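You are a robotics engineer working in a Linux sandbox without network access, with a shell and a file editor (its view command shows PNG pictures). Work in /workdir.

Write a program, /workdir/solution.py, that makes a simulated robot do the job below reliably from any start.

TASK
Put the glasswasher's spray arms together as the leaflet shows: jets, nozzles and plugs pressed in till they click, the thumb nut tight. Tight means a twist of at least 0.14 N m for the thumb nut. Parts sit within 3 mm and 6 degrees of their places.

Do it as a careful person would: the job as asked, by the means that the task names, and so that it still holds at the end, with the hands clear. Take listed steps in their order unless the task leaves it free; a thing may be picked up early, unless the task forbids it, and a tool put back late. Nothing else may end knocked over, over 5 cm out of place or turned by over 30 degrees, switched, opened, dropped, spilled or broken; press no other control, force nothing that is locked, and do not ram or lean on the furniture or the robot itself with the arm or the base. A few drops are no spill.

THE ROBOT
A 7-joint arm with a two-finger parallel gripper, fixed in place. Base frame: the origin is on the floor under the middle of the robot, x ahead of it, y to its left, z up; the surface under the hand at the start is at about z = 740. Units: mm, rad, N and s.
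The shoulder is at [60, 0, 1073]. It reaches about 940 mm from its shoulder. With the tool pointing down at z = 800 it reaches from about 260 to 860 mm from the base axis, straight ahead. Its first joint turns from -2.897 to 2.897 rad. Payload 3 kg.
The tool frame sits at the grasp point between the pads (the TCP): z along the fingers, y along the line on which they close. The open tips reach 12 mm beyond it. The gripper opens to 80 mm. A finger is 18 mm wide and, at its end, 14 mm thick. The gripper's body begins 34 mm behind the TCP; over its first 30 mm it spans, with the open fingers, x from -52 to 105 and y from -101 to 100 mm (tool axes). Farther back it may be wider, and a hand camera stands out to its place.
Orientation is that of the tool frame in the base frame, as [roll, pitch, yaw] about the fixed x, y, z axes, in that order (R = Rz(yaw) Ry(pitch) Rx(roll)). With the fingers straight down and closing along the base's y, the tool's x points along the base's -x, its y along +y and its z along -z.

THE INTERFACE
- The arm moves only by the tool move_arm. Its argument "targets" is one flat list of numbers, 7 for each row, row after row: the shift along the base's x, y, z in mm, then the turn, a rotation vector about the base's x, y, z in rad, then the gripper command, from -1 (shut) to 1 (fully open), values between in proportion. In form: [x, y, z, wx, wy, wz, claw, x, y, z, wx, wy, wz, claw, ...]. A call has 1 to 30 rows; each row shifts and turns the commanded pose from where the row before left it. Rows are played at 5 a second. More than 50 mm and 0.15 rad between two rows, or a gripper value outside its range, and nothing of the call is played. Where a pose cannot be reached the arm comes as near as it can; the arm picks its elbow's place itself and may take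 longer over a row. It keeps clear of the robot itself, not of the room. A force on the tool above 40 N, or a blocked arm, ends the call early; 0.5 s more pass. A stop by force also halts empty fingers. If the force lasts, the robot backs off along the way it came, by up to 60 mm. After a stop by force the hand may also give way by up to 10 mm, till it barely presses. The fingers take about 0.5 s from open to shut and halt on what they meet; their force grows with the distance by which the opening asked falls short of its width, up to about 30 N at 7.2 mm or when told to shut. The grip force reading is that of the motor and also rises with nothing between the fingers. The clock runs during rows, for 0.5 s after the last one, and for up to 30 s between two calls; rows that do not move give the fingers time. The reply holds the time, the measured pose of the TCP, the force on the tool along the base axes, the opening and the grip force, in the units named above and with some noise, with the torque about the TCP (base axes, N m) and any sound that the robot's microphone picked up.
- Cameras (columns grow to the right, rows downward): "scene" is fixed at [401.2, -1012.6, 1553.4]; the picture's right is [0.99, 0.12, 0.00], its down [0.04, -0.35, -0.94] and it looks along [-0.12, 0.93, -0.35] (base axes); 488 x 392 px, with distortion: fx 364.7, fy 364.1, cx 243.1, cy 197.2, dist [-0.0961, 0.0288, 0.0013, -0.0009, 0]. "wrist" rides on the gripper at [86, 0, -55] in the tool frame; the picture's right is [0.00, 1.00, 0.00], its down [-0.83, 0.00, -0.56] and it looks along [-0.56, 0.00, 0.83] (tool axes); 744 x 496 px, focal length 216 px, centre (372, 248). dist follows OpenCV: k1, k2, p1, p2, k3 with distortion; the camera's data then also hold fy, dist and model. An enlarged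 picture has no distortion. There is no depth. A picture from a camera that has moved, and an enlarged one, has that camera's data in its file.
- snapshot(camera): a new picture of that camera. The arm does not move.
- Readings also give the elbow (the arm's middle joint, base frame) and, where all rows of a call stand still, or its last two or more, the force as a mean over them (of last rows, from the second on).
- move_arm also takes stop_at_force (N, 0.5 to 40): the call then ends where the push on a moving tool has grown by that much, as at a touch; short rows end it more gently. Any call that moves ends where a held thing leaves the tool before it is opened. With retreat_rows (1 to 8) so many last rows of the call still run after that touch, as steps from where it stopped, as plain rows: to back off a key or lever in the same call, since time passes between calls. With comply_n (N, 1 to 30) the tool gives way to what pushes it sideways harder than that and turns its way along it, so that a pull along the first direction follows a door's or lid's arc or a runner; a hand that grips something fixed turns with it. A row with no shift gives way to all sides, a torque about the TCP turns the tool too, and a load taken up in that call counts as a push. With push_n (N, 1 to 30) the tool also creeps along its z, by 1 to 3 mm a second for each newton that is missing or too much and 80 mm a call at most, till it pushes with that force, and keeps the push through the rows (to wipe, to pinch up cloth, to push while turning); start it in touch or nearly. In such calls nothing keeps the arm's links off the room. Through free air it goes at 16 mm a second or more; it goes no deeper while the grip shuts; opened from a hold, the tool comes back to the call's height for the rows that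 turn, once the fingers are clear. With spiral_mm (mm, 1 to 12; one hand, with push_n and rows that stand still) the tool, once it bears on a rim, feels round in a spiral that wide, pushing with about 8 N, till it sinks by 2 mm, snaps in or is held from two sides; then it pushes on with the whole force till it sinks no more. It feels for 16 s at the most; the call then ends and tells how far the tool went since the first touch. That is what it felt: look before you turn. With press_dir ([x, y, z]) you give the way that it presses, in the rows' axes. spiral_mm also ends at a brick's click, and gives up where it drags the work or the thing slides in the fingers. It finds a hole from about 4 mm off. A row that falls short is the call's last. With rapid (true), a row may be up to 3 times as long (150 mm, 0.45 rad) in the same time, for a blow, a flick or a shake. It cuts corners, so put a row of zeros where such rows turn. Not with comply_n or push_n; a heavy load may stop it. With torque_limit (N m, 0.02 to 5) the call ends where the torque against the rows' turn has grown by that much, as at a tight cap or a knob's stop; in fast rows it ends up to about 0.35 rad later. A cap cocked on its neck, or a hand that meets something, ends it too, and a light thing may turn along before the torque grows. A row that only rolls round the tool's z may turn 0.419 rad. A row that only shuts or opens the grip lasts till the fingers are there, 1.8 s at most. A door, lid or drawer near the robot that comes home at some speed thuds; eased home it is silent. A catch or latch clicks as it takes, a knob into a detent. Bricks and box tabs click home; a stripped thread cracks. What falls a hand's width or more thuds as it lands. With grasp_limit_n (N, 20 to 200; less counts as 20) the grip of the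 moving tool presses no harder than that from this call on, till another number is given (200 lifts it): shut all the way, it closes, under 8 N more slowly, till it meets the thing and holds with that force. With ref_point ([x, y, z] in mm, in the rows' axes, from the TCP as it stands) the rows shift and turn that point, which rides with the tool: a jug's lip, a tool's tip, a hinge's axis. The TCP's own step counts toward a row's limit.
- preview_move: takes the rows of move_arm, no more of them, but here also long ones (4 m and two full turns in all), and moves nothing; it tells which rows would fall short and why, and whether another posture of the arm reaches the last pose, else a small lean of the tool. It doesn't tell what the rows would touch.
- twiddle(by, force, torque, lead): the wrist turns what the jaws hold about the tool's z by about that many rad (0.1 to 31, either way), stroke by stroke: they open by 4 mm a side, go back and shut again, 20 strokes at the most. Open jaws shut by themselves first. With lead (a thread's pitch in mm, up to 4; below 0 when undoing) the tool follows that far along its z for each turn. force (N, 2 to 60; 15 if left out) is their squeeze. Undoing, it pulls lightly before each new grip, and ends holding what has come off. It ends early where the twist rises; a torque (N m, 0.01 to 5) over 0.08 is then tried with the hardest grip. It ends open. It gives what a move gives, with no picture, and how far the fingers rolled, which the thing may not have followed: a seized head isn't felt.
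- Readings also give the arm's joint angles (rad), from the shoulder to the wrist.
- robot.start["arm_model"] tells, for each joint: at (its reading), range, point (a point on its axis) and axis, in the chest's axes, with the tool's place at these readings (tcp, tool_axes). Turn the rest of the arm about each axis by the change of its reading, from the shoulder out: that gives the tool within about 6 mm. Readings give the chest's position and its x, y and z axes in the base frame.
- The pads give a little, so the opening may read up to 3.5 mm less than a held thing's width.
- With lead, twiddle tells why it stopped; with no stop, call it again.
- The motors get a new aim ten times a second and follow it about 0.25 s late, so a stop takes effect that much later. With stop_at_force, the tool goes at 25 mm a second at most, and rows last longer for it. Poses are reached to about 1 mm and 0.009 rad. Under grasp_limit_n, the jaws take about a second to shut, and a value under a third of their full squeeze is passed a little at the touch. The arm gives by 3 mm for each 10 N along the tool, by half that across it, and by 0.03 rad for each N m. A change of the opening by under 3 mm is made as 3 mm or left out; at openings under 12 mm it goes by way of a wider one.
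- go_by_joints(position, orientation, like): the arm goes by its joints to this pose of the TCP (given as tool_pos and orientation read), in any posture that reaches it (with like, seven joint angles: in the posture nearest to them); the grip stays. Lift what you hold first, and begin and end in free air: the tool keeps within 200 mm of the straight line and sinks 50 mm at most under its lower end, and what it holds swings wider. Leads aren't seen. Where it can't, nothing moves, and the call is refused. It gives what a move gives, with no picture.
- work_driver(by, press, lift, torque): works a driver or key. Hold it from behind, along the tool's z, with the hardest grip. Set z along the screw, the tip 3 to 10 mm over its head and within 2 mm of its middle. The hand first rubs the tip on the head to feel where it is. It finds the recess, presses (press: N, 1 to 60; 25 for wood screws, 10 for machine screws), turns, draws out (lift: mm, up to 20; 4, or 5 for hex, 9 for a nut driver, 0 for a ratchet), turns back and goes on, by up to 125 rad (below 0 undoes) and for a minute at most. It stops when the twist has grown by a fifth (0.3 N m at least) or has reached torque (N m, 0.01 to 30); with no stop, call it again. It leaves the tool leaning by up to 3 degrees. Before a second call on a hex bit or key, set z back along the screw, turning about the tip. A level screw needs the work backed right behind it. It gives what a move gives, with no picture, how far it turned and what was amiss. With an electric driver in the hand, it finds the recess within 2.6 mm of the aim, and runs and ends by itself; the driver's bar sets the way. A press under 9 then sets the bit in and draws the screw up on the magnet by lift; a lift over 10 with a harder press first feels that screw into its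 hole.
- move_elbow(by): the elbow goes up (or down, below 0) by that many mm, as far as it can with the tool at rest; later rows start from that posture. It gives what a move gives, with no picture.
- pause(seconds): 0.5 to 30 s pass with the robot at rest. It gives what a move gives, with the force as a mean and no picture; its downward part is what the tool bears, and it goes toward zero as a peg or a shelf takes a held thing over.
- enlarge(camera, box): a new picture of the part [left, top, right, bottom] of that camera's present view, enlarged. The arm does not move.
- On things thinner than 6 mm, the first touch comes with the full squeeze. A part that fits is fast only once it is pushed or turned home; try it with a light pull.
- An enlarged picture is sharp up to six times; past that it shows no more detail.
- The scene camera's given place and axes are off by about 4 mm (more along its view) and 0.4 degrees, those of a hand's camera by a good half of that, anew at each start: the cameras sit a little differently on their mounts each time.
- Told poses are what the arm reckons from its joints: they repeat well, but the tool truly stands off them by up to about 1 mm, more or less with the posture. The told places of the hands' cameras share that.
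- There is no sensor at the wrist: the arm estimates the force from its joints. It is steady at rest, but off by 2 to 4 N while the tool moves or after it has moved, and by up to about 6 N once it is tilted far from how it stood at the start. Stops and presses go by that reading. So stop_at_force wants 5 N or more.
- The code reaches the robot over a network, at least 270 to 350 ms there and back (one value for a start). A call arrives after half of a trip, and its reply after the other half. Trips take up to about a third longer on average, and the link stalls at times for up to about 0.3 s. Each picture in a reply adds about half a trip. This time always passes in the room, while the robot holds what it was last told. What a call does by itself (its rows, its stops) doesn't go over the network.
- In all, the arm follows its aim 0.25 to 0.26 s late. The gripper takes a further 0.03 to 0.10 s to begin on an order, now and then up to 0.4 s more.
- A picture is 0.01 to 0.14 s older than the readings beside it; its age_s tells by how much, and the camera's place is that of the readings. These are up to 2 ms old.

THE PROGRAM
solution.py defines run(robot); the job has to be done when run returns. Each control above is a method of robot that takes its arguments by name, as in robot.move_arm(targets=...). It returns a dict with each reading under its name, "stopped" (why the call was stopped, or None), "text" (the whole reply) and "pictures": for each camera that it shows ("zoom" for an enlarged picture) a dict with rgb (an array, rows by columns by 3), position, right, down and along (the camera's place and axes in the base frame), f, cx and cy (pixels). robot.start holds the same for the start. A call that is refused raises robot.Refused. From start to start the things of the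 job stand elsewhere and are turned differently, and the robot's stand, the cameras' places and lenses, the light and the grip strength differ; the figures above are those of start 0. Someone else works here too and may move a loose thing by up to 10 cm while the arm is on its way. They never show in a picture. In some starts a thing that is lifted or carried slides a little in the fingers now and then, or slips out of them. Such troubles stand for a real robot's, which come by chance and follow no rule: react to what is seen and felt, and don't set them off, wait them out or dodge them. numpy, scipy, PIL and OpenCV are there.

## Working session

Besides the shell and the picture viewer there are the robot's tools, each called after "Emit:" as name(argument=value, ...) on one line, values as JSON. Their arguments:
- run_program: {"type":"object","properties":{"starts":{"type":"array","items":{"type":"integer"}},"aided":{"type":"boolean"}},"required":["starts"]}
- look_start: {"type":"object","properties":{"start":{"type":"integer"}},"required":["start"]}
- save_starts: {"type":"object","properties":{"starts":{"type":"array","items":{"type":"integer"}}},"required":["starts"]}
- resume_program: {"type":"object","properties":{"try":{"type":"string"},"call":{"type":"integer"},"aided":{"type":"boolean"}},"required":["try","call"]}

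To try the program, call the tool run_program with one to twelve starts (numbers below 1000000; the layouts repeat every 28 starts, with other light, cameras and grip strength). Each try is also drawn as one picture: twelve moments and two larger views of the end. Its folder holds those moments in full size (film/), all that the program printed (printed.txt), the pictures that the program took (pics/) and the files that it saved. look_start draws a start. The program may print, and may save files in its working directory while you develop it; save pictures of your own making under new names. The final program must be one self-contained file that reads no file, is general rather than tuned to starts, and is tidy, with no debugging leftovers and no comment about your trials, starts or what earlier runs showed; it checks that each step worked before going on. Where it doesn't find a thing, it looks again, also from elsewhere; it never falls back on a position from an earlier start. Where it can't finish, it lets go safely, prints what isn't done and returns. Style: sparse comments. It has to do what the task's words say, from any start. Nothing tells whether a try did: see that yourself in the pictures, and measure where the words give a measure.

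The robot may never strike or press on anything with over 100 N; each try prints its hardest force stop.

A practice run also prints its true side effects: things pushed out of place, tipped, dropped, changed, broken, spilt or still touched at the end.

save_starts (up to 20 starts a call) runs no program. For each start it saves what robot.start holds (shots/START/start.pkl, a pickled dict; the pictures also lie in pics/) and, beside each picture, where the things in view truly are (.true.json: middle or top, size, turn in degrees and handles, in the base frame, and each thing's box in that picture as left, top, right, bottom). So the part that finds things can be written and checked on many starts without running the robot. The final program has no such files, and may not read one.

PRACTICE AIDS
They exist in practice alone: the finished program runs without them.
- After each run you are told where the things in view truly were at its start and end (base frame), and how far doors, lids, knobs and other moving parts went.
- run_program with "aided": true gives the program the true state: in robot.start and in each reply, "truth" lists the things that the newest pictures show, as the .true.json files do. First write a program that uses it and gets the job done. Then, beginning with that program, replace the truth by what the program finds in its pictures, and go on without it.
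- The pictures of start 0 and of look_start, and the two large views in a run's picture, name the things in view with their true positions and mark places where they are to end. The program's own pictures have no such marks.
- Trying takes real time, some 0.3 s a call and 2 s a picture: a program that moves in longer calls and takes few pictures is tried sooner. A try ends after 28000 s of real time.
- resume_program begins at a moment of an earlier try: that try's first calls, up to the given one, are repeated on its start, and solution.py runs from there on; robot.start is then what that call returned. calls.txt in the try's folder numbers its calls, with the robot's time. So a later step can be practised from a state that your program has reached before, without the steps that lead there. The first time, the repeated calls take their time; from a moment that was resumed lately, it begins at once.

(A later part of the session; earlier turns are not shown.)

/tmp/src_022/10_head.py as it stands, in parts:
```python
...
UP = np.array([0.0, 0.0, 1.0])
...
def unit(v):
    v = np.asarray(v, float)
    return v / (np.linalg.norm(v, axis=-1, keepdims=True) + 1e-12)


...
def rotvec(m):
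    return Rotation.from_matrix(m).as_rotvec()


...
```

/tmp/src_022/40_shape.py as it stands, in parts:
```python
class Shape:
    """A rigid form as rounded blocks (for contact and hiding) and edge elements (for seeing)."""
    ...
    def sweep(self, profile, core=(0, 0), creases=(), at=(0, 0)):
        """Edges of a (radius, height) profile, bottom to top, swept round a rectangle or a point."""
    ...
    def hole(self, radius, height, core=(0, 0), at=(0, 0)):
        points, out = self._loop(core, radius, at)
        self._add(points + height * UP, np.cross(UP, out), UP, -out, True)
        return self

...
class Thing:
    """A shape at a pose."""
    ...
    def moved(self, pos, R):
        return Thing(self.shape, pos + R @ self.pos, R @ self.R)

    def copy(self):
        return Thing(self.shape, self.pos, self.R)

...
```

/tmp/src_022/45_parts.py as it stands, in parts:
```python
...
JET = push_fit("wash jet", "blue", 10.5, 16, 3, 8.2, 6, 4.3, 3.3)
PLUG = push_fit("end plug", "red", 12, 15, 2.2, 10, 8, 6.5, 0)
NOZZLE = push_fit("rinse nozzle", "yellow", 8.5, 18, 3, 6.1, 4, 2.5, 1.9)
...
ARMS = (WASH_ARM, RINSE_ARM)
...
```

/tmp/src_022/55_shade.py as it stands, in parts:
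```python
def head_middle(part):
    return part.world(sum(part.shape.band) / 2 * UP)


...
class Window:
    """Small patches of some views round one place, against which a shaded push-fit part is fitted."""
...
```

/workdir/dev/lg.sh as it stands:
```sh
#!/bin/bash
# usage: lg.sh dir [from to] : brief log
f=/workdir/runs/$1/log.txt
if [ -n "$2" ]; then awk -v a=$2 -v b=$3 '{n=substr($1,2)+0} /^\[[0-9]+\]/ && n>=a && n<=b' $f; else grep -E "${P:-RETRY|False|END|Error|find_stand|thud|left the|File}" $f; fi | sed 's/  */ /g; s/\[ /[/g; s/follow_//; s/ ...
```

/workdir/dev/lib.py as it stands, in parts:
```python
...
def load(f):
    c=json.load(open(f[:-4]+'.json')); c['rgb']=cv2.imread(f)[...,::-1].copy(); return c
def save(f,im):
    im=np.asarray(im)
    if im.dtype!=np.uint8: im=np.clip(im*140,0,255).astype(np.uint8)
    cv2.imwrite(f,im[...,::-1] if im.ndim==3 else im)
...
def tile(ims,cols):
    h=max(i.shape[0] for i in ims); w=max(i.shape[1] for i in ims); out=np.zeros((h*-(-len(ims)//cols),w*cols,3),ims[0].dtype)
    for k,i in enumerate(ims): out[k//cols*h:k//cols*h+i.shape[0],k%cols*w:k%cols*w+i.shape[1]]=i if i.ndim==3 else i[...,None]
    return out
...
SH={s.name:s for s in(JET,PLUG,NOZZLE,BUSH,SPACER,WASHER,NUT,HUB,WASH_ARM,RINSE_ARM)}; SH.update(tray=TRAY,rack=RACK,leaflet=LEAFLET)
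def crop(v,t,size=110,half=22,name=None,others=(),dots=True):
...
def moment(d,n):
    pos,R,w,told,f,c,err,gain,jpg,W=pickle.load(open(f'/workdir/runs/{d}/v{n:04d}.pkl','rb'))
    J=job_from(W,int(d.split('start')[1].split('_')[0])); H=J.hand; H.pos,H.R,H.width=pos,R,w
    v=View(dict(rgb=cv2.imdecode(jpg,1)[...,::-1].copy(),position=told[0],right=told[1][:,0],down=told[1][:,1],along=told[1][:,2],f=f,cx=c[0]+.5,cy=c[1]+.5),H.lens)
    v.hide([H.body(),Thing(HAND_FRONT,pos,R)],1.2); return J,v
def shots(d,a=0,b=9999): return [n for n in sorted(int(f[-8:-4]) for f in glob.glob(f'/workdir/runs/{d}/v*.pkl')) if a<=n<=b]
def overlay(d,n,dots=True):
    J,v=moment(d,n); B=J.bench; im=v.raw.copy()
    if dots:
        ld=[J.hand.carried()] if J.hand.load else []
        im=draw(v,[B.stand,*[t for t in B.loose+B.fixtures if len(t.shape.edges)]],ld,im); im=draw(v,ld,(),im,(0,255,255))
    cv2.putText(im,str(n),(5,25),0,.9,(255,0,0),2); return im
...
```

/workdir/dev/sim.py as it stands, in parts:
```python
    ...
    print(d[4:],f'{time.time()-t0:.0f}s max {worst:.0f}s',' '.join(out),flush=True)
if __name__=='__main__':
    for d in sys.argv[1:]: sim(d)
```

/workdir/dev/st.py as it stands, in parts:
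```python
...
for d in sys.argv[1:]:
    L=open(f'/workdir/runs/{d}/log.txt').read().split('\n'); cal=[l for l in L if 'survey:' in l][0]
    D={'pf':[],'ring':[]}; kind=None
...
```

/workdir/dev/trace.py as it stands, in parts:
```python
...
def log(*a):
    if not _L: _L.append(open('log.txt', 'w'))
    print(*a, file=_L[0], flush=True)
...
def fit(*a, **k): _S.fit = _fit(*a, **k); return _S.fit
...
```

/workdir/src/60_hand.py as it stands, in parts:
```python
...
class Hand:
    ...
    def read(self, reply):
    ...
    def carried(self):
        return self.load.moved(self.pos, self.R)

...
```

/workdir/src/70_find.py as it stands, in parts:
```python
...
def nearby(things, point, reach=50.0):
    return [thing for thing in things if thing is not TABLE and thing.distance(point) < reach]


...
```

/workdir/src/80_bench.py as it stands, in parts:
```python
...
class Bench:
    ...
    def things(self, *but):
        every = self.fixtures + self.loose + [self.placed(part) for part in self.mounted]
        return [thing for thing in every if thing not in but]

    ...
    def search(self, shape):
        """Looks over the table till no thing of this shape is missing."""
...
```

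View /workdir/pics/m.png

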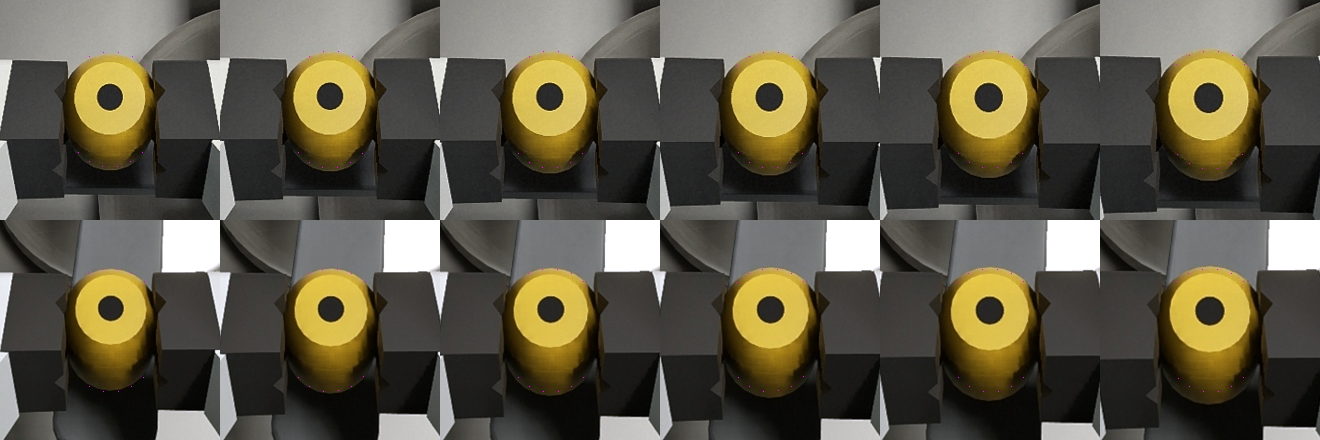

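```bash
cd /workdir; P="RETRY|False|END|Error|find_stand|thud|left the|next_plan|scan|lower_in" W=190 dev/lg.sh 024_start42 | grep -v "lower_in: True" | head -80; head -22 runs/024_start42/log.txt | sed 's/  */ /g' | cut -c1-200
```

```text
[18] next_plan: clock 28.1 bearing bush [659.5 331.5 743.8] t0 s0.86 cost 3.40 w40 tilts 24/24 held [-8. 0. 15.] lift 52.0 seat [0. 0.] at [445. 627. 776.] (7s)
[28] read: [475. 600.2 917.1] F[-5.5 1.8 1.7] w0.0 the held thing left the tool; the commanded pose is now the measured o [heard: thud] 
[28] RETRY in bring: stopped on the way | [475. 600.2 917.1] w0.0 the held thing left the tool; the commanded pose is now the measured one
[36] scan: [658.5 330. 825.2] 170 new: [] gone: [] 
[44] scan: [591.87 251.91 739.53] 200 new: [] gone: [] 
[52] scan: [718.89 379.45 739.53] 200 new: [bearing bush [631.9 595.3 740.5] t0 s0.93] gone: [] 
[52] next_plan: clock 135.4 bearing bush [631.9 595.3 740.5] t0 s0.93 cost 1.85 w40 tilts 45/45 held [-10. 0. 14.] lift 0.7 seat [0. 0.] at [445. 627. 776.] (6s)
[79] next_plan: clock 204.3 arm [239.5 738.7 744. ] t0 s0.73 cost 0.35 w22 tilts 0/0 held [0. 0. 57.] lift 3.5 seat [0. 0.] at [444. 626. 788.] 
[91] read: [239.3 737.7 962.4] F[-1.8 -1.2 1.3] w0.0 stopped in row 5: the held thing left the tool; the commanded pose is [heard: thud] 
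[93] RETRY in load: the part slipped out | [383.5 660.8 969.4] w0.0 None
[101] scan: [239.3 737. 866.1] 170 new: [arm [240. 738.4 743.6] t0 s0.88] gone: [] 
[101] next_plan: clock 247.5 arm [240. 738.4 743.6] t0 s0.88 cost 0.39 w22 tilts 0/0 held [0. 0. 57.] lift 3.5 seat [0. 0.] at [444. 626. 788.] 
[110] RETRY in bring: pose out of reach | [240.3 738.3 865.3] w21.7 None
[110] RETRY in bring: pose out of reach | [240.3 738.3 865.3] w21.7 None
[126] scan: [240. 738.39 743.68] 260 new: [arm [240.7 739.4 742.8] t0 s0.78] gone: [] 
[126] next_plan: clock 296.4 arm [240.7 739.4 742.8] t0 s0.78 cost 0.45 w22 tilts 0/0 held [0. 0. 57.] lift 3.5 seat [0. 0.] at [444. 626. 788.] 
[149] next_plan: clock 338.9 jet [525.6 225.3 752. ] t38 s0.91 cost 0.82 w21 tilts -5/33 held [-10. 0. 15.] lift 1.0 seat [40. 0.] at [424. 591. 808.] (4s)
[182] next_plan: clock 400.7 jet [747.6 428.1 752.4] t0 s0.96 cost 0.64 w21 tilts 12/12 held [-1. 0. 14.] lift 3.0 seat [73. 0.] at [409. 562. 807.] (4s)
[212] next_plan: clock 453.0 jet [586.4 422.1 759.5] t0 s0.95 cost 0.51 w21 tilts 0/0 held [0. 0. 13.] lift 3.0 seat [106. 0.] at [393. 533. 807.] (7s)
[241] next_plan: clock 507.7 jet [580.8 276.5 757.3] t0 s0.95 cost 0.38 w21 tilts 0/0 held [6. 0. 16.] lift 1.0 seat [-40. 0.] at [463. 661. 808.] 
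[262] seated: False jet [463.9 661.1 807.8] t0 s0.48 d[-0.13 -0.3 -0.03] 
[274] next_plan: clock 561.8 jet [629. 125.4 752.3] t0 s0.95 cost 0.52 w21 tilts 12/12 held [-7. 0. 14.] lift 1.0 seat [-73. 0.] at [479. 690. 808.] 
[291] lower_in: False (0, 0) height 4.9 F[-1. -1.6 2. ] 
[302] seated: False jet [476.2 690.4 814.5] t0 s-0.00 d[-1.23 0.65 7.3 ] 
[305] seated: False jet [477.7 690.8 806.3] t1 s-0.03 d[-0.69 0.24 -0.89] 
[307] seated: False jet [476.7 688.7 813. ] t2 s-0.03 d[-1.37 -1.97 5.41] 
[307] RETRY in press_home: the jet is not in its hole | [493.1 678.5 940.6] w0.0 None
[315] scan: [478.52 689.65 807.76] 170 new: [jet [465.9 689.8 818.5] t91 s0.94] gone: [] 
[315] next_plan: clock 641.7 jet [472.6 308.1 759.3] t0 s0.96 cost 0.98 w21 tilts 24/24 held [-3. 0. 14.] lift 3.0 seat [-106. 0.] at [493. 720. 808.] (27s)
[318] loose: False d[0. 0. 0.] a0.0 s0.96 
[327] scan: [472.64 308.15 759.32] 130 new: [jet [432.2 347.1 755.5] t180 s0.97, plug [552.2 367.7 752.2] t0 s0.96] gone: [jet [472.6 308.1 759.3] t0 s0.96, plug [551.2 369.2 752.3] t0 s0.95
[327] RETRY in take: the part is not where it was | [567.2 394.3 908.6] w27.0 None
[327] next_plan: clock 697.9 jet [465.9 689.8 818.5] t91 s0.94 cost 0.11 w21 tilts -9/-7 held [-3. 0. 6.] lift 0.8 seat None at [249. 526. 750.] (35s)
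[352] scan: [248.76 526.22 749.69] 70 new: [jet [247.8 526.9 750.4] t92 s0.94] gone: [] 
[352] next_plan: clock 775.9 jet [247.8 526.9 750.4] t92 s0.94 cost 2.90 w21 tilts -32/60 held [-9. 0. 13.] lift 3.0 seat None at [686. 237. 757.] (31s)
[383] scan: [686.43 236.82 757.48] 70 new: [jet [687.3 236.8 757.4] t0 s0.95, nozzle [655.4 204.4 757.5] t0 s0.90] gone: [nozzle [651.5 205.8 757.4] t0 s0.86] 
[383] next_plan: clock 868.4 jet [687.3 236.8 757.4] t0 s0.95 cost 0.64 w21 tilts -12/-12 held [4. 0. 16.] lift 1.0 seat [-73. 0.] at [478. 691. 808.] (16s)
[414] next_plan: clock 938.8 jet [432.2 347.1 755.5] t180 s0.97 cost 2.13 w21 tilts -30/46 held [-3. 0. 4.] lift 0.8 seat None at [429. 386. 753.] (21s)
[445] scan: [428.93 385.87 752.53] 70 new: [jet [432.5 384.1 750. ] t89 s0.94] gone: [] 
[445] next_plan: clock 1020.6 jet [432.5 384.1 750. ] t89 s0.94 cost 1.69 w21 tilts -29/60 held [-9. 0. 13.] lift 3.0 seat None at [517. 277. 758.] (15s)
[476] scan: [516.27 277.21 757.59] 70 new: [jet [516.2 278. 757.4] t0 s0.96] gone: [] 
[476] next_plan: clock 1099.6 jet [516.2 278. 757.4] t0 s0.96 cost 0.79 w21 tilts 24/24 held [-9. 0. 15.] lift 1.0 seat [-106. 0.] at [494. 719. 808.] 
[509] next_plan: clock 1155.8 plug [836. 338.5 752.9] t54 s0.96 cost 1.55 w24 tilts -21/33 held [-3. 0. 15.] lift 3.0 seat [139. 0.] at [379. 503. 808.] 
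[512] loose: False d[0. 0. 0.] a0.0 s0.96 
[515] scan: [836.02 338.45 752.92] 130 new: [] gone: [] 
[515] RETRY in take: the part is not where it was | [778. 312.8 944.2] w30.1 None
[515] next_plan: clock 1170.5 plug [836. 338.5 752.9] t54 s0.96 cost 2.27 w24 tilts 30/-24 held [-0. 0. 18.] lift 1.0 seat [139. 0.] at [379. 503. 808.] 
[518] loose: False d[0. 0. 0.] a0.0 s0.96 
[521] scan: [836.02 338.45 752.92] 130 new: [] gone: [] 
[521] RETRY in take: the part is not where it was | [778.1 313.1 943.6] w30.1 None
[521] next_plan: clock 1182.4 plug [836. 338.5 752.9] t54 s0.96 cost 2.36 w24 tilts -21/33 held [-3. 0. 15.] lift 3.0 seat [139. 0.] at [379. 503. 808.] 
[524] loose: False d[0. 0. 0.] a0.0 s0.96 
[527] scan: [836.02 338.45 752.92] 130 new: [] gone: [] 
[527] RETRY in take: the part is not where it was | [778.5 312.9 944.1] w30.1 None
[527] next_plan: clock 1193.5 plug [836. 338.5 752.9] t54 s0.96 cost 2.40 w24 tilts -21/33 held [-12. 0. 18.] lift 1.0 seat [139. 0.] at [379. 503. 808.] 
[530] loose: False d[0. 0. 0.] a0.0 s0.96 
[533] scan: [836.02 338.45 752.92] 130 new: [] gone: [] 
[533] RETRY in take: the part is not where it was | [777.5 312.8 944.1] w30.1 None
[533] next_plan: clock 1205.2 plug [836. 338.5 752.9] t54 s0.96 cost 2.72 w24 tilts 42/-12 held [-5. 0. 19.] lift 1.0 seat [139. 0.] at [379. 503. 808.] 
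[536] loose: False d[0. 0. 0.] a0.0 s0.96 
[539] scan: [836.02 338.45 752.92] 130 new: [] gone: [] 
[539] RETRY in take: the part is not where it was | [778.5 312.9 943.7] w30.1 None
[539] next_plan: clock 1216.8 plug [836. 338.5 752.9] t54 s0.96 cost 3.08 w24 tilts 30/-24 held [-0. 0. 18.] lift 1.0 seat [139. 0.] at [379. 503. 808.] 
[542] loose: False d[0. 0. 0.] a0.0 s0.96 
[545] scan: [836.02 338.45 752.92] 130 new: [] gone: [] 
[545] RETRY in take: the part is not where it was | [777.9 313.3 943.7] w30.1 None
[545] next_plan: clock 1229.4 plug [836. 338.5 752.9] t54 s0.96 cost 3.17 w24 tilts -21/33 held [-3. 0. 15.] lift 3.0 seat [139. 0.] at [379. 503. 808.] 
[548] loose: False d[0. 0. 0.] a0.0 s0.96 
[551] scan: [836.02 338.45 752.92] 130 new: [] gone: [] 
[551] RETRY in take: the part is not where it was | [778.3 312.3 943.6] w30.1 None
[551] next_plan: clock 1241.1 plug [836. 338.5 752.9] t54 s0.96 cost 3.19 w24 tilts 30/-24 held [9. 0. 18.] lift 1.0 seat [139. 0.] at [379. 503. 808.] 
[554] loose: False d[0. 0. 0.] a0.0 s0.96 
[557] scan: [836.02 338.45 752.92] 130 new: [] gone: [] 
[557] RETRY in take: the part is not where it was | [777.8 313.1 943.8] w30.1 None
[557] next_plan: clock 1253.1 plug [836. 338.5 752.9] t54 s0.96 cost 3.20 w24 tilts -21/33 held [-12. 0. 18.] lift 1.0 seat [139. 0.] at [379. 503. 808.] 
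[560] loose: False d[0. 0. 0.] a0.0 s0.96 
[563] scan: [836.02 338.45 752.92] 130 new: [] gone: [] 
[563] RETRY in take: the part is not where it was | [778.1 313. 943.4] w30.1 None
[563] next_plan: clock 1264.3 plug [836. 338.5 752.9] t54 s0.96 cost 2.34 w27 tilts -17/-17 held [3. -3. 14.] lift 0.8 seat None at [429. 386. 750.] (12s)
[566] loose: False d[0. 0. 0.] a0.0 s0.96 
start
[18] survey: clock 28.1 cal [-0.05 -0.48 0.1 -1.24 -4.57 2.28] rack s0.89 hub [444.5 626.92 740.38] s0.83 fixtures 7 missing []
 wash arm [239.5 738.7 744. ] t0 s0.73
 rinse arm [165.1 804.8 744. ] t0 s0.85
 bearing bush [659.5 331.5 743.8] t0 s0.86
 arm spacer [739.2 293.7 742.9] t0 s0.90
 thrust washer [680.9 484.8 743.2] t0 s0.92
 thumb nut [791.4 375.7 744.3] t0 s0.86
 wash jet [747.6 428.1 752.4] t0 s0.96
 wash jet [472.6 308.1 759.3] t0 s0.96
 wash jet [586.4 422.1 759.5] t0 s0.95
 wash jet [629. 125.4 752.3] t0 s0.95
 wash jet [580.8 276.5 757.3] t0 s0.95
 wash jet [525.6 225.3 752. ] t38 s0.91
 end plug [836. 338.5 752.9] t54 s0.96
 end plug [551.2 369.2 752.3] t0 s0.95
 rinse nozzle [616.2 241.2 757.4] t0 s0.97
 rinse nozzle [594.3 154.1 753.1] t91 s0.93
 rinse nozzle [660.5 163.6 752.7] t90 s0.92
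 rinse nozzle [651.5 205.8 757.4] t0 s0.86 (28s)
[18] next_plan: ===== clock 28.1 bearing bush [659.5 331.5 743.8] t0 s0.86 cost 3.40 w40 tilts 24/24 held [-8. 0. 15.] lift 52.0 seat [0. 0.] at [445. 627. 776.] (7s)
[21] follow_loose: True d[ 0.22 -0.19 -0.12] a0.0 s0.99 
```

```bash
cd /workdir; dev/lg.sh 024_start40 303 334;dev/lg.sh 024_start42 280 300; python3 -c "
exec(open('dev/lib.py').read())
print(shots('024_start40',303,360),shots('024_start42',280,310))
ims=[overlay('024_start40',n) for n in shots('024_start40',303,360)[:5]]+[overlay('024_start42',n) for n in shots('024_start42',280,303)]
save('pics/m.png',cv2.resize(tile(ims,3),None,fx=.7,fy=.7,interpolation=cv2.INTER_AREA))"
```

```text
[303] press_home: True jet [106. 0.] 
[303] next_plan: clock 610.7 jet [521.1 508.8 811.5] t19 s0.89 cost 0.79 w21 tilts -18/0 held [6. 0. 16.] lift 1.0 seat [40. 0.] at [518. 508. 808.] 
[306] loose: True d[-2.1 2.35 0.08] a7.3 s0.87 
[308] loose: True d[-0.59 0.47 0.3 ] a4.6 s0.86 
[312] take: w19.6 
[315] load: d[0. 0. 0.] r0.0 s0.00 
[315] stand: True d[0.36 0.38 0.47] r[0.04 -0.04 -0.08] s0.81 
[318] load: d[0. 0. 0.] r0.0 s0.00 
[318] stand: True d[-0.13 0.07 0.45] r[0.04 -0.01 -0.05] s0.75 
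[320] read: [524.6 507.5 835.1] F[0.4 -0.3 1. ] w19.6 TOUCH
[321] read: [524.4 507.2 835. ] F[0.7 -0.3 1.7] w19.6 TOUCH
[321] lower_in: False (0, 0) height 9.9 F[0.7 -0.3 1.7] 
[324] load: d[0. 0. 0.] r0.0 s0.00 
[324] stand: True d[-0.09 -0.01 0.02] r[0.06 0.01 0.09] s0.74 
[326] read: [521.9 508.9 835.8] F[-1.2 -0.9 0.8] w19.6 TOUCH
[327] read: [521.9 508.6 835.7] F[-1.4 -0.8 1.4] w19.6 TOUCH
[327] lower_in: False (2.5, 0) height 10.5 F[-1.4 -0.8 1.4] 
[330] load: d[0. 0. 0.] r0.0 s0.00 
[330] stand: True d[-0.14 0.08 0.22] r[-0.04 -0.03 -0.18] s0.72 
[332] read: [527.3 507.4 833. ] F[-0.1 0.3 2.7] w19.6 TOUCH
[333] read: [527.1 507.1 833.1] F[1. 0.7 2.6] w19.6 TOUCH
[333] lower_in: False (-2.5, 0) height 7.6 F[1. 0.7 2.6] 
[283] take: w19.5 
[285] load: d[0. 0. 0.] r0.0 s0.00 
[285] stand: True d[-0.48 -0.3 -0.31] r[-0.18 -0.02 -0.17] s0.86 
[288] load: d[-0.56 0.17 2.55] r-0.6 s0.83 
[288] stand: True d[0.02 -0.03 -0.33] r[-0.06 0.05 0.03] s0.83 
[291] read: [481. 694.7 831. ] F[-1. -1.6 2. ] w19.5 TOUCH
[291] lower_in: False (0, 0) height 4.9 F[-1. -1.6 2. ] 
[294] load: d[-2.01 0.21 3.53] r0.3 s0.73 
[294] stand: True d[0.02 0.09 0.4 ] r[0.04 -0.08 0.01] s0.83 
[297] lower_in: True (2.5, 0) height 2.9 F[-1.2 -3. 8.6] 
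[306, 308, 315, 318, 324, 330, 336, 342, 348, 354] [285, 288, 294, 302, 305, 307, 309]
```

View /workdir/pics/m.png

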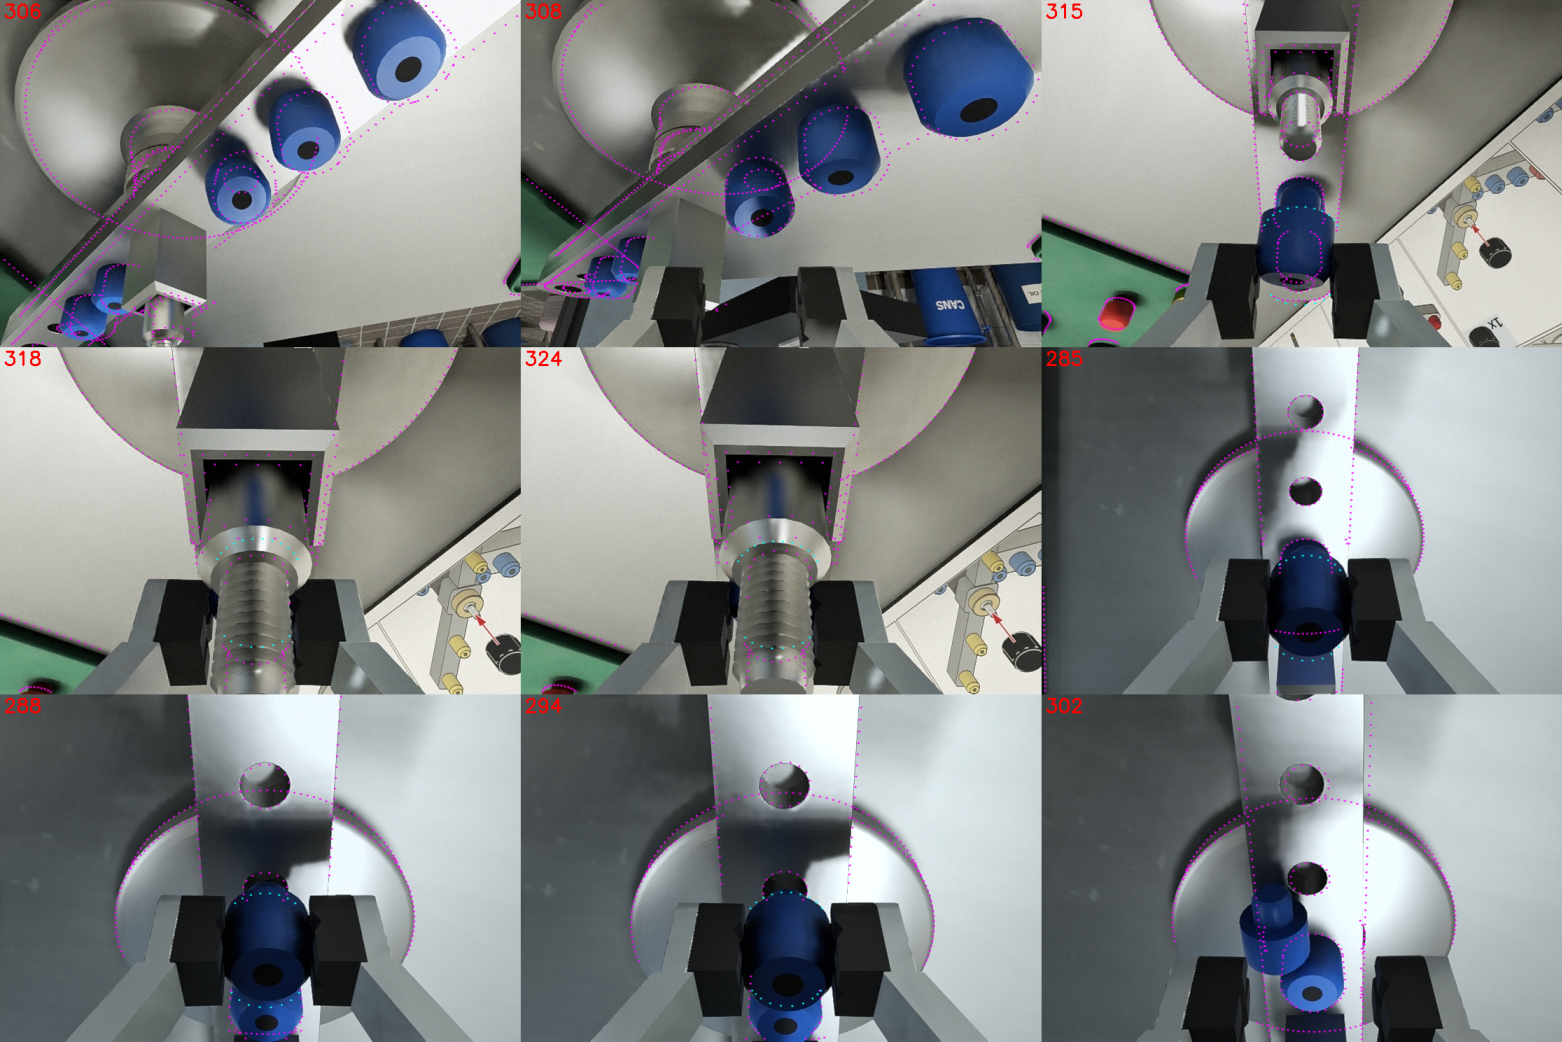

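```bash
cd /workdir; cat > dev/st3.py <<'E'
import re,sys,glob
for d in sorted(glob.glob(f'/workdir/runs/{sys.argv[1]}_start*')):
    cur=None; looks=[]; res=[]
    def flush():
        if cur and res and (len(res)>1 or not res[0][0] or any(float(l[3])<.8 for l in looks[:2])) and cur[1].split()[-1] in('jet','plug','nozzle'):
            print(d[-2:],cur[0],cur[1].split()[-1],cur[2],'|',' '.join(f"{l[0]}:d[{' '.join(l[1].split())}] r{l[2]} s{l[3]}" for l in looks[:3]),'|',[r[1] for r in res][:8])
    for l in open(d+'/log.txt'):
        m=re.search(r'\[(\d+)\] next_plan: ===== clock [\d.]+ ([a-z ]+) \[.*tilts (\S+)',l)
        if m: flush(); cur=m.groups(); looks=[]; res=[]
        m=re.search(r'\[(\d+)\] look_past_load: d\[([^\]]*)\] r(\S+) s(\S+)',l)
        if m: looks.append(m.groups())
        m=re.search(r'lower_in: (\w+) .* height (\S+)',l)
        if m: res.append((m[1]=='True',float(m[2])))
    flush()
E
python3 dev/st3.py 024 | cut -c1-260
```

```text
40 303 jet -18/0 | 315:d[0. 0. 0.] r0.0 s0.00 318:d[0. 0. 0.] r0.0 s0.00 324:d[0. 0. 0.] r0.0 s0.00 | [9.9, 10.5, 7.6, 9.7, 9.5, 11.1, 6.4, 9.1]
40 430 jet 12/12 | 444:d[0.06 -0.98 -0.44] r4.7 s0.88 448:d[0.06 -0.98 -0.44] r4.7 s0.88 454:d[0.06 -0.98 -0.44] r4.7 s0.88 | [14.2, 14.2, 5.8, 6.1, 0.8]
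40 771 nozzle -14/76 | 785:d[-3.2 -0.67 -0.42] r1.4 s0.92 788:d[-3.04 -0.8 -0.16] r1.5 s0.93 794:d[-3.03 -0.83 -0.12] r1.9 s0.93 | [1.5, 2.8]
41 94 jet 31/-12 | 105:d[0. 0. 0.] r0.0 s0.00 108:d[0. 0. 0.] r0.0 s0.00 | [2.9]
41 123 jet 44/0 | 135:d[-0.07 0.48 0.26] r0.2 s0.88 138:d[0.26 0.65 0.63] r0.6 s0.72 | [1.7]
41 184 jet 0/0 | 198:d[-0.43 -0.42 -0.27] r0.9 s0.92 201:d[-0.37 0.09 -0.22] r0.2 s0.79 | [1.5]
42 212 jet 0/0 | 223:d[0. 0. 0.] r0.0 s0.00 226:d[0. 0. 0.] r0.0 s0.00 | [2.5]
42 274 jet 12/12 | 285:d[0. 0. 0.] r0.0 s0.00 288:d[-0.56 0.17 2.55] r-0.6 s0.83 294:d[-2.01 0.21 3.53] r0.3 s0.73 | [4.9, 2.9]
42 476 jet 24/24 | 487:d[0. 0. 0.] r0.0 s0.00 490:d[-0.68 0.35 2.38] r4.4 s0.83 492:d[-1.79 -0.04 4.04] r4.7 s0.85 | [1.9]
43 162 jet 12/12 | 175:d[-0.48 0.24 -1.03] r6.2 s0.88 178:d[-0.45 0.43 -1.21] r7.6 s0.83 184:d[-0.42 0.48 -1.3] r8.4 s0.85 | [8.9, 4.0]
44 572 nozzle 0/0 | 583:d[-0.02 0.19 0.13] r-0.3 s0.74 586:d[-0.11 0.12 0.15] r-1.0 s0.94 | [0.6]
45 66 jet 12/12 | 79:d[-0.88 -0.41 -1.23] r3.5 s0.81 82:d[-0.37 -0.6 -1.04] r6.4 s0.81 88:d[-0.55 -0.58 -1.25] r6.3 s0.77 | [7.0, 1.3]
45 163 jet 0/0 | 176:d[0.03 0.19 1.91] r4.2 s0.94 179:d[0.03 0.19 1.91] r4.2 s0.94 185:d[0.03 0.19 1.91] r4.2 s0.94 | [6.2, 7.3, 0.5]
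46 65 jet -5/84 | 78:d[-0.28 0.76 -0.06] r-0.1 s0.97 81:d[-0.33 0.68 -0.24] r-0.8 s0.97 87:d[-0.17 0.5 0.03] r0.1 s0.97 | [8.6, 9.4, 3.3]
46 469 plug 0/0 | 483:d[-0.72 0.33 -0.95] r2.4 s0.82 486:d[-0.88 0.53 -1.11] r1.8 s0.83 492:d[-0.71 0.5 -0.81] r1.9 s0.83 | [7.1, 2.0]
47 63 jet 31/-12 | 74:d[-0.33 0.46 2.1] r-3.0 s0.76 77:d[-0.33 0.46 2.1] r-3.0 s0.76 | [4.0]
47 167 jet 0/0 | 180:d[0.16 0.41 -0.43] r5.2 s0.90 183:d[0.16 0.41 -0.43] r5.2 s0.90 190:d[0.16 0.41 -0.43] r5.2 s0.90 | [7.4, 3.3]
47 239 jet 0/0 | 250:d[-0.54 0.68 1.76] r1.8 s0.82 253:d[0.47 0.81 0.59] r1.0 s0.75 259:d[-0.48 1. 1.71] r1.9 s0.80 | [6.3, 1.3]
49 168 jet 12/12 | 179:d[0. 0. 0.] r0.0 s0.00 182:d[0. 0. 0.] r0.0 s0.00 | [2.1]
49 230 jet 0/0 | 241:d[0. 0. 0.] r0.0 s0.00 244:d[0. 0. 0.] r0.0 s0.00 | [0.6]
49 521 nozzle 0/0 | 532:d[-0.49 -0.35 -0.34] r-0.5 s0.80 535:d[-0.39 -0.19 -0.29] r-0.4 s0.77 | [0.5]
```

```bash
cd /workdir; cat > /tmp/h.py <<'E'
exec(open('/workdir/dev/lib.py').read())
ims=[[],[],[]]
for s,n in ((43,175),(45,79),(45,176),(47,180),(47,250),(46,483),(42,285),(41,105)):
    d='024_start%d'%s; J,v=moment(d,n); H=J.hand; t=H.carried()
    ims[0].append(crop(v,t,190,24)); ims[1].append(crop(v,t,190,24,t.shape.colour,dots=False))
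    m=shots(d,n+1)[0]; J,v=moment(d,m); ims[2].append(crop(v,J.hand.carried(),190,24))
save('/workdir/pics/m.png',tile(sum(ims,[]),8))
E
python3 /tmp/h.py
```

```text
(no output)
```

View /workdir/pics/m.png

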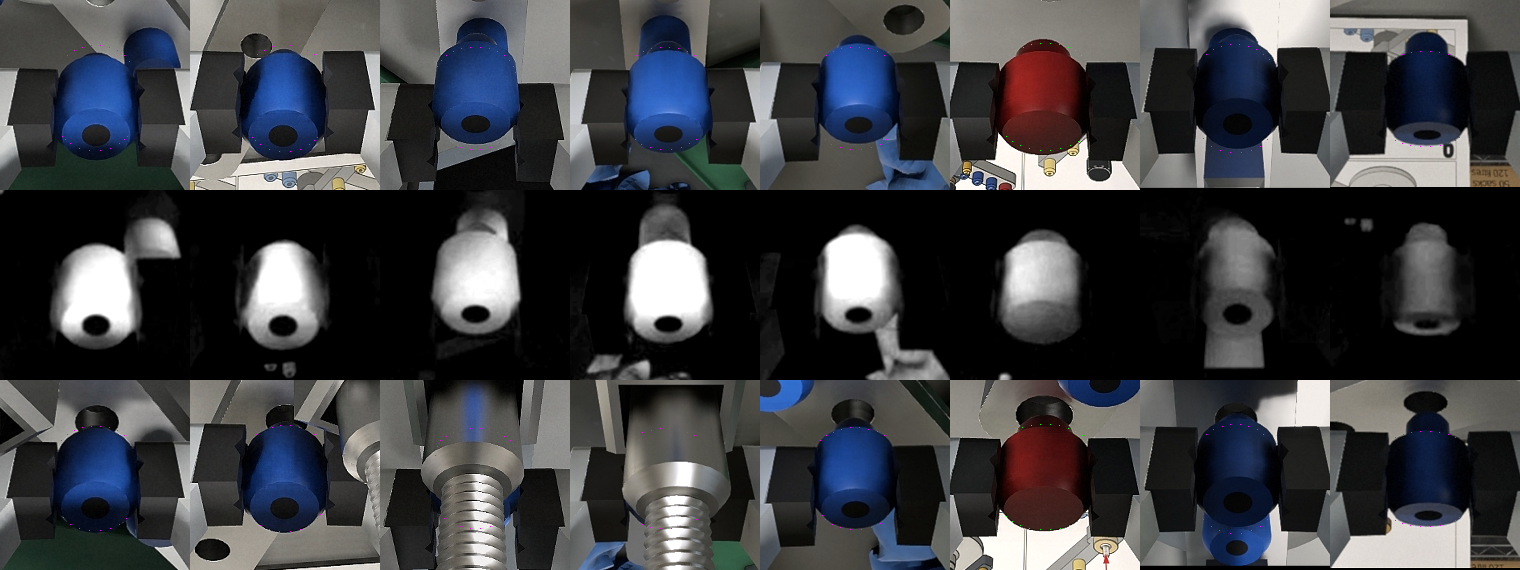

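```bash
cd /workdir; cat > dev/ld.py <<'E'
import sys,re; sys.path.insert(0,'/workdir/dev')
from lib import *
def cases(run):
    for d in sorted(glob.glob(f'/workdir/runs/{run}_start*')):
        cur=None; d=d.split('/')[-1]
        for l in open(f'/workdir/runs/{d}/log.txt'):
            m=re.search(r'\[(\d+)\] next_plan: ===== clock [\d.]+ ([a-z ]+) \[.*\] t(\d+) .*tilts (\S+)/(\S+)',l)
            if m: cur=SimpleNamespace(d=d,name=m[2],t=int(m[3]),tilt=int(m[5]),looks=[],res=[])
            m=re.search(r'\[(\d+)\] look_past_load',l)
            if m: cur.looks.append(int(m[1]))
            m=re.search(r'lower_in: (\w+) .* height (\S+)',l)
            if m:
                cur.res.append(m[1]=='True')
                if len(cur.res)==1: yield cur
def edged(sh):
    s=Shape(1.2); pr=sh.profile[1:-1]; s.sweep(pr,creases=[len(pr)-1]); s.blocks=sh.blocks
    if sh.orifice: s.spacing=.6; s.hole(sh.orifice,sh.high)
    return s
ED={s:edged(s) for s in (JET,PLUG,NOZZLE)}
if __name__=='__main__':
  out=[]
  for c in cases(sys.argv[1]):
    sh=SH[c.name]
    if not sh.profile: continue
    g=moment(c.d,c.looks[0])[0].hand.load
    for k,n in enumerate(c.looks[:2]):
        J,v=moment(c.d,n); H=J.hand; start=g.moved(H.pos,H.R); side=H.R[:,1]; across=unit(np.cross(start.pos-v.eye,side)); ax=np.column_stack([np.cross(side,across),side,across])
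        others=nearby(J.bench.things(),H.pos,120); w=Window(sh,head_middle(start),[v],others,0.6); r=[]
        def rec(t): r.append([t.support,(head_middle(Thing(sh,t.pos,t.R))-head_middle(start))@across,(t.pos-start.pos)@side,np.degrees(rotvec(t.R@start.R.T)@side)])
        for turn in (.005,.08): rec(w.fit(start.copy(),8,[.7,1,2,.005,turn,.005],ax))
        for turn in (.005,.08):
            t=Thing(ED[sh],start.pos+r[0][1]*across*(r[0][0]>.6),start.R); fit(t,[v],(2.5,1.5,1,.7,.5),[.3,1,2,.005,turn,.005],others,ax); rec(t)
        out.append((c.d,c.name,c.t,c.tilt,n,k,c.res[0],np.array(r)))
  pickle.dump(out,open('/tmp/ld.pkl','wb'))
E
export OMP_NUM_THREADS=1; time python3 dev/ld.py 024; cat > /tmp/e.py <<'E'
import pickle,numpy as np
np.set_printoptions(precision=2,suppress=True,linewidth=200)
o=pickle.load(open('/tmp/ld.pkl','rb'))
for name in('wash jet','end plug','rinse nozzle'):
  for up in (1,0):
    R=np.array([x[-1] for x in o if x[1]==name and (x[2]==0)==up]); 
    if not len(R): continue
    print(name,'upright' if up else 'lying',len(R))
    for m,nm in enumerate(('col tight','col free','edge tight','edge free')):
        a=R[:,m]; print('  ',nm,'s',np.percentile(a[:,0],[5,25,50]),'across',np.percentile(a[:,1],[5,25,50,75,95]),'side',np.percentile(a[:,2],[5,50,95]),'r',np.percentile(a[:,3],[2,10,25,50,75,90,98]).round(1))
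E
python3 /tmp/e.py
```

```text
wash jet upright 102
   col tight s [0.   0.83 0.91] across [-0.85 -0.1   0.17  0.56  1.67] side [-0.89 -0.24  1.17] r [-0.  -0.   0.   0.   0.   0.   0.1]
   col free s [0.   0.84 0.91] across [-0.99 -0.19  0.04  0.55  1.53] side [-0.86 -0.26  1.13] r [-1.  -0.1  0.5  1.6  3.2  4.7  6.3]
   edge tight s [0.8  0.94 0.96] across [-0.96 -0.07  0.23  0.64  1.71] side [-0.94 -0.35  1.63] r [-0.   0.   0.   0.   0.1  0.1  0.1]
   edge free s [0.75 0.94 0.97] across [-1.18 -0.17  0.16  0.57  1.48] side [-0.95 -0.35  1.63] r [-0.4  0.2  0.6  1.   1.4  1.7  2.2]
wash jet lying 48
   col tight s [0.67 0.89 0.95] across [-1.07 -0.09  0.23  0.91  1.45] side [-0.72  0.22  1.07] r [-0. -0. -0. -0.  0.  0.  0.]
   col free s [0.67 0.89 0.95] across [-0.97 -0.09  0.17  0.87  1.54] side [-0.75  0.22  1.08] r [-2.9 -1.8 -1.2 -0.2  0.3  1.9  2.4]
   edge tight s [0.81 0.93 0.99] across [-1.04 -0.21  0.22  1.05  1.53] side [-0.79  0.19  1.07] r [-0.1 -0.  -0.  -0.   0.   0.   0.1]
   edge free s [0.85 0.96 0.99] across [-1.01 -0.15  0.13  1.01  1.6 ] side [-0.78  0.21  1.08] r [-3.2 -1.9 -0.8 -0.1  0.8  2.1  4. ]
end plug upright 32
   col tight s [0.8  0.86 0.9 ] across [0.14 0.47 0.86 1.28 2.33] side [-0.5  -0.12  1.36] r [-0.  0.  0.  0.  0.  0.  0.]
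   col free s [0.82 0.87 0.91] across [0.06 0.44 0.96 1.27 2.29] side [-0.51 -0.11  1.39] r [-3.5  0.2  1.4  2.4  3.3  4.9  5.5]
   edge tight s [0.59 0.77 0.85] across [0.3  0.43 0.88 1.36 2.9 ] side [-0.88 -0.4   1.02] r [-0. -0. -0.  0.  0.  0.  0.]
   edge free s [0.61 0.9  0.96] across [0.28 0.45 0.95 1.25 2.88] side [-1.01 -0.32  1.22] r [-2.5 -1.   1.3  1.9  2.4  2.8  3.8]
end plug lying 12
   col tight s [0.94 0.95 0.95] across [-0.6  -0.32  0.47  1.19  1.88] side [-1.17 -0.58 -0.26] r [-0. -0. -0. -0. -0. -0. -0.]
   col free s [0.95 0.95 0.96] across [-0.35 -0.16  0.52  1.19  2.08] side [-1.19 -0.52 -0.28] r [-4.3 -4.  -3.3 -2.8 -2.2 -1.6 -1.4]
   edge tight s [0.65 0.75 0.82] across [-1.04 -0.86  0.22  1.34  1.86] side [-1.11 -0.41 -0.05] r [-0. -0. -0. -0.  0.  0.  0.]
   edge free s [0.65 0.69 0.83] across [-1.1  -0.74  0.24  1.36  1.74] side [-1.41 -0.41 -0.06] r [-4.7 -4.3 -1.7 -1.3 -0.   0.8  1. ]
rinse nozzle upright 44
   col tight s [0.8  0.85 0.89] across [-0.36 -0.01  0.22  0.51  1.11] side [-0.88 -0.12  0.87] r [-0. -0. -0. -0.  0.  0.  0.]
   col free s [0.8  0.85 0.89] across [-0.32 -0.01  0.26  0.51  1.12] side [-0.86 -0.15  0.89] r [-1.2 -1.  -0.7 -0.3  0.3  0.6  1.6]
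   edge tight s [0.95 0.96 0.97] across [-0.44 -0.12  0.12  0.33  1.34] side [-1.07 -0.32  0.94] r [-0.   0.   0.   0.   0.   0.   0.1]
   edge free s [0.91 0.96 0.98] across [-0.6  -0.15  0.1   0.32  1.31] side [-1.06 -0.32  0.94] r [-0.   0.2  0.4  0.8  1.2  1.5  2. ]
rinse nozzle lying 48
   col tight s [0.84 0.91 0.93] across [-0.92 -0.12  0.65  1.88  2.55] side [-1.02 -0.37  1.07] r [-0. -0. -0.  0.  0.  0.  0.]
   col free s [0.86 0.92 0.93] across [-0.86 -0.22  0.6   1.67  2.49] side [-1.03 -0.36  1.1 ] r [-0.8 -0.5  0.   0.6  1.4  1.9  2.2]
   edge tight s [0.91 0.98 1.  ] across [-0.99 -0.25  0.74  1.98  2.62] side [-1.14 -0.41  1.  ] r [-0. -0. -0.  0.  0.  0.  0.]
   edge free s [0.94 0.99 1.  ] across [-1.01 -0.35  0.84  1.96  2.75] side [-1.14 -0.44  0.99] r [-1.5 -1.3 -0.5  0.2  0.9  1.4  1.9]
real	0m42.503s
user	0m40.894s
sys	0m1.528s
```

```bash
cd /workdir; cat > dev/ld2.py <<'E'
import sys,re; sys.path.insert(0,'/workdir/dev')
from ld import *
out=[]
for c in cases(sys.argv[1]):
    sh=SH[c.name]
    if sh in ARMS: continue
    g=moment(c.d,c.looks[0])[0].hand.load
    for k,n in enumerate(c.looks[:2]):
        J,v=moment(c.d,n); H=J.hand; start=g.moved(H.pos,H.R); side=H.R[:,1]; ray=unit(head_middle(start)-v.eye); across=unit(np.cross(ray,side)); ax=np.column_stack([np.cross(side,across),side,across])
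        others=nearby(J.bench.things(),H.pos,120); r=[]
        for slide in (0,3,6,10):
            t=Thing(ED.get(sh,sh),start.pos-slide*UP,start.R); fit(t,[v],(3,2,1.2,.8,.6),[3,1,2,.005,.04 if sh.profile else .005,.005],others,ax)
            d=head_middle(Thing(sh,t.pos,t.R))-head_middle(start)
            r.append([t.support-.002*slide,d@ray,d@side,d@across,np.degrees(rotvec(t.R@start.R.T)@side),-ray[2],-across[2],slide])
        out.append((c.d,c.name,c.t,c.tilt,n,k,c.res[0],np.array(max(r))))
pickle.dump(out,open('/tmp/ld.pkl','wb'))
E
export OMP_NUM_THREADS=1; python3 dev/ld2.py 024; cat > /tmp/e.py <<'E'
import pickle,numpy as np
np.set_printoptions(precision=2,suppress=True,linewidth=200)
o=pickle.load(open('/tmp/ld.pkl','rb'))
for name in('wash jet','end plug','rinse nozzle','bearing bush','arm spacer','thrust washer','thumb nut'):
  for up in (1,0):
    a=np.array([x[-1] for x in o if x[1]==name and (x[3]<50)==up]); 
    if not len(a): continue
    a=a[a[:,0]>.3]
    print(name,'steep' if up else 'level',len(a),'s',np.percentile(a[:,0],[5,25,50]),'ray',np.percentile(a[:,1],[5,25,50,75,95]).round(1),'across',np.percentile(a[:,3],[5,25,50,75,95]).round(1),'r',np.percentile(a[:,4],[2,10,50,90,98]).round(1))
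for x in o:
    a=x[-1]
    if a[0]<.6 or abs(a[1])>3.5 or abs(a[3])>2: print(x[0][-2:],x[1:7],a)
E
python3 /tmp/e.py
```

```text
wash jet steep 124 s [0.71 0.94 0.96] ray [-2.  -0.6  0.2  0.9  1.8] across [-1.4 -0.2  0.   0.5  1.3] r [-1.8  0.   1.   1.5  2.1]
wash jet level 26 s [0.97 1.   1.  ] ray [-0.4  1.   1.7  2.3  2.9] across [-0.8 -0.1  0.7  1.2  2. ] r [-0.9 -0.8 -0.3  1.   1.6]
end plug steep 34 s [0.54 0.93 0.95] ray [-3.3 -0.3  0.8  1.1  2.9] across [-0.3  0.4  0.9  1.3  1.6] r [-0.5  0.   1.4  1.9  2.1]
end plug level 10 s [0.89 0.98 0.99] ray [1.2 1.5 2.8 3.1 3.9] across [-0.9 -0.4 -0.2  1.   2. ] r [-3.8 -3.7 -1.5 -0.4  0.1]
rinse nozzle steep 46 s [0.91 0.96 0.98] ray [-1.6 -0.2  0.1  0.6  1.4] across [-0.5 -0.2  0.1  0.3  1. ] r [-0.3  0.2  0.7  1.2  1.3]
rinse nozzle level 46 s [0.94 0.99 1.  ] ray [-0.6  0.   0.8  1.7  2.6] across [-1.  -0.3  0.9  1.9  2.7] r [-1.5 -1.1  0.   1.   1.8]
bearing bush steep 24 s [0.86 0.96 0.97] ray [-1.3 -0.1  0.7  1.5  2.2] across [-1.7 -0.6  0.2  0.9  1.5] r [-0.  0.  0.  0.  0.]
arm spacer steep 22 s [0.87 0.94 0.96] ray [-2.  -1.7 -1.4 -0.9 -0.6] across [-0.9 -0.5 -0.1  0.9  1.2] r [-0. -0. -0. -0.  0.]
thrust washer steep 20 s [0.95 0.97 0.98] ray [0.7 1.1 1.8 2.7 3.1] across [-1.3  0.   0.3  0.7  1.5] r [0.  0.  0.  0.1 0.1]
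thumb nut steep 20 s [0.81 0.83 0.85] ray [-0.9  1.1  2.3  2.8  3.7] across [-1.  -0.3 -0.   0.3  0.9] r [-0. -0.  0.  0.  0.]
40 ('wash jet', 19, 0, 315, 0, False) [ 0.54  1.13 -0.45 -0.42  0.94  0.61 -0.79  0.  ]
40 ('end plug', 0, 0, 604, 0, True) [ 0.34  2.59 -0.   -2.54 -0.75  0.59 -0.8   3.  ]
40 ('end plug', 0, 0, 607, 1, True) [ 0.54 -0.15 -0.18 -0.28 -0.    0.67 -0.74  0.  ]
40 ('rinse nozzle', 90, 76, 785, 0, False) [ 0.99 -0.54 -0.78  2.79 -0.86  0.93  0.37  0.  ]
40 ('rinse nozzle', 90, 76, 788, 1, False) [ 0.97 -0.08 -0.96  2.59 -1.2   0.94  0.34  3.  ]
41 ('end plug', 90, 68, 286, 0, True) [ 0.99  3.05 -0.27  2.16 -1.93  0.97  0.24  3.  ]
41 ('end plug', 90, 68, 289, 1, True) [ 0.99  3.92 -0.24  1.89 -1.02  0.97  0.24  6.  ]
41 ('rinse nozzle', 90, 76, 468, 1, True) [ 0.99 -0.55 -0.07  2.16  0.08  0.94  0.33  0.  ]
43 ('wash jet', 0, 12, 175, 0, False) [ 0.95  2.27  0.22  2.26  1.25  0.74 -0.67  0.  ]
43 ('wash jet', 0, 12, 178, 1, False) [ 0.94  1.69  0.3   2.2   0.99  0.67 -0.75  0.  ]
43 ('wash jet', 0, 0, 243, 0, True) [ 0.49  0.9  -0.22 -0.32 -0.1   0.58 -0.81  0.  ]
43 ('end plug', 0, 0, 309, 0, True) [ 0.55 -0.11  0.36  0.92 -0.4   0.57 -0.82  0.  ]
43 ('end plug', 0, 0, 312, 1, True) [ 0.53  0.89  0.47  1.04  0.19  0.57 -0.82  0.  ]
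43 ('rinse nozzle', 90, 76, 468, 1, True) [1.   0.65 1.48 2.01 0.88 0.95 0.33 0.  ]
43 ('rinse nozzle', 91, 68, 533, 0, True) [ 0.99  1.66 -0.4   3.89 -1.4   0.97  0.25  6.  ]
43 ('rinse nozzle', 91, 68, 536, 1, True) [ 0.81  5.52 -0.15  2.91  1.94  0.97  0.23  6.  ]
43 ('rinse nozzle', 0, 0, 629, 0, True) [ 0.54  0.56 -0.5  -0.35 -0.3   0.59 -0.81  0.  ]
44 ('thrust washer', 0, 0, 631, 0, True) [ 0.97  3.61 -0.48  0.09  0.07  0.57 -0.82  0.  ]
46 ('wash jet', 0, 0, 280, 1, True) [ 0.7   1.68  0.05 -2.4   0.01  0.57 -0.82  3.  ]
46 ('end plug', 0, 0, 483, 0, False) [ 0.81  3.53 -0.7   1.41  0.48  0.58 -0.81  0.  ]
46 ('end plug', 0, 0, 486, 1, False) [ 0.56 -2.76  0.05  0.87 -0.4   0.55 -0.84  0.  ]
47 ('rinse nozzle', 89, 76, 649, 0, True) [ 1.   -0.22 -0.68  2.12  1.83  0.92  0.38  0.  ]
47 ('rinse nozzle', 89, 76, 652, 1, True) [ 0.99 -0.46 -0.45  2.2   1.39  0.94  0.34  0.  ]
48 ('wash jet', 0, 0, 176, 1, True) [ 0.78  3.35  0.09 -5.04 -0.01  0.55 -0.84  6.  ]
48 ('end plug', 0, 0, 279, 0, True) [ 0.96 -4.29 -0.56  1.32  1.46  0.6  -0.8   0.  ]
48 ('end plug', 0, 0, 282, 1, True) [ 0.96 -4.44 -0.48  1.29  1.22  0.55 -0.83  0.  ]
49 ('wash jet', 90, 76, 79, 0, True) [ 1.    1.33  1.36  2.27 -0.51  0.93  0.37  0.  ]
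49 ('wash jet', 90, 76, 82, 1, True) [0.97 1.81 1.01 2.15 0.12 0.93 0.35 0.  ]
49 ('rinse nozzle', 92, 68, 469, 0, True) [1.   0.7  0.29 2.4  0.57 0.97 0.26 0.  ]
49 ('rinse nozzle', 92, 68, 472, 1, True) [ 0.99  1.07  0.48  2.17 -0.15  0.97  0.23  3.  ]
50 ('end plug', 90, 68, 382, 1, True) [ 0.99  3.83 -0.43 -0.43  0.28  0.96  0.29  0.  ]
51 ('wash jet', 0, 0, 208, 1, True) [ 0.52 -0.15  0.13  0.68  0.08  0.54 -0.84  0.  ]
51 ('thumb nut', 0, 0, 596, 0, True) [ 0.83  3.67 -1.29 -1.45  0.03  0.57 -0.82  0.  ]
51 ('thumb nut', 0, 0, 599, 1, True) [ 0.81  4.05 -0.57 -0.99  0.02  0.57 -0.82  3.  ]
```

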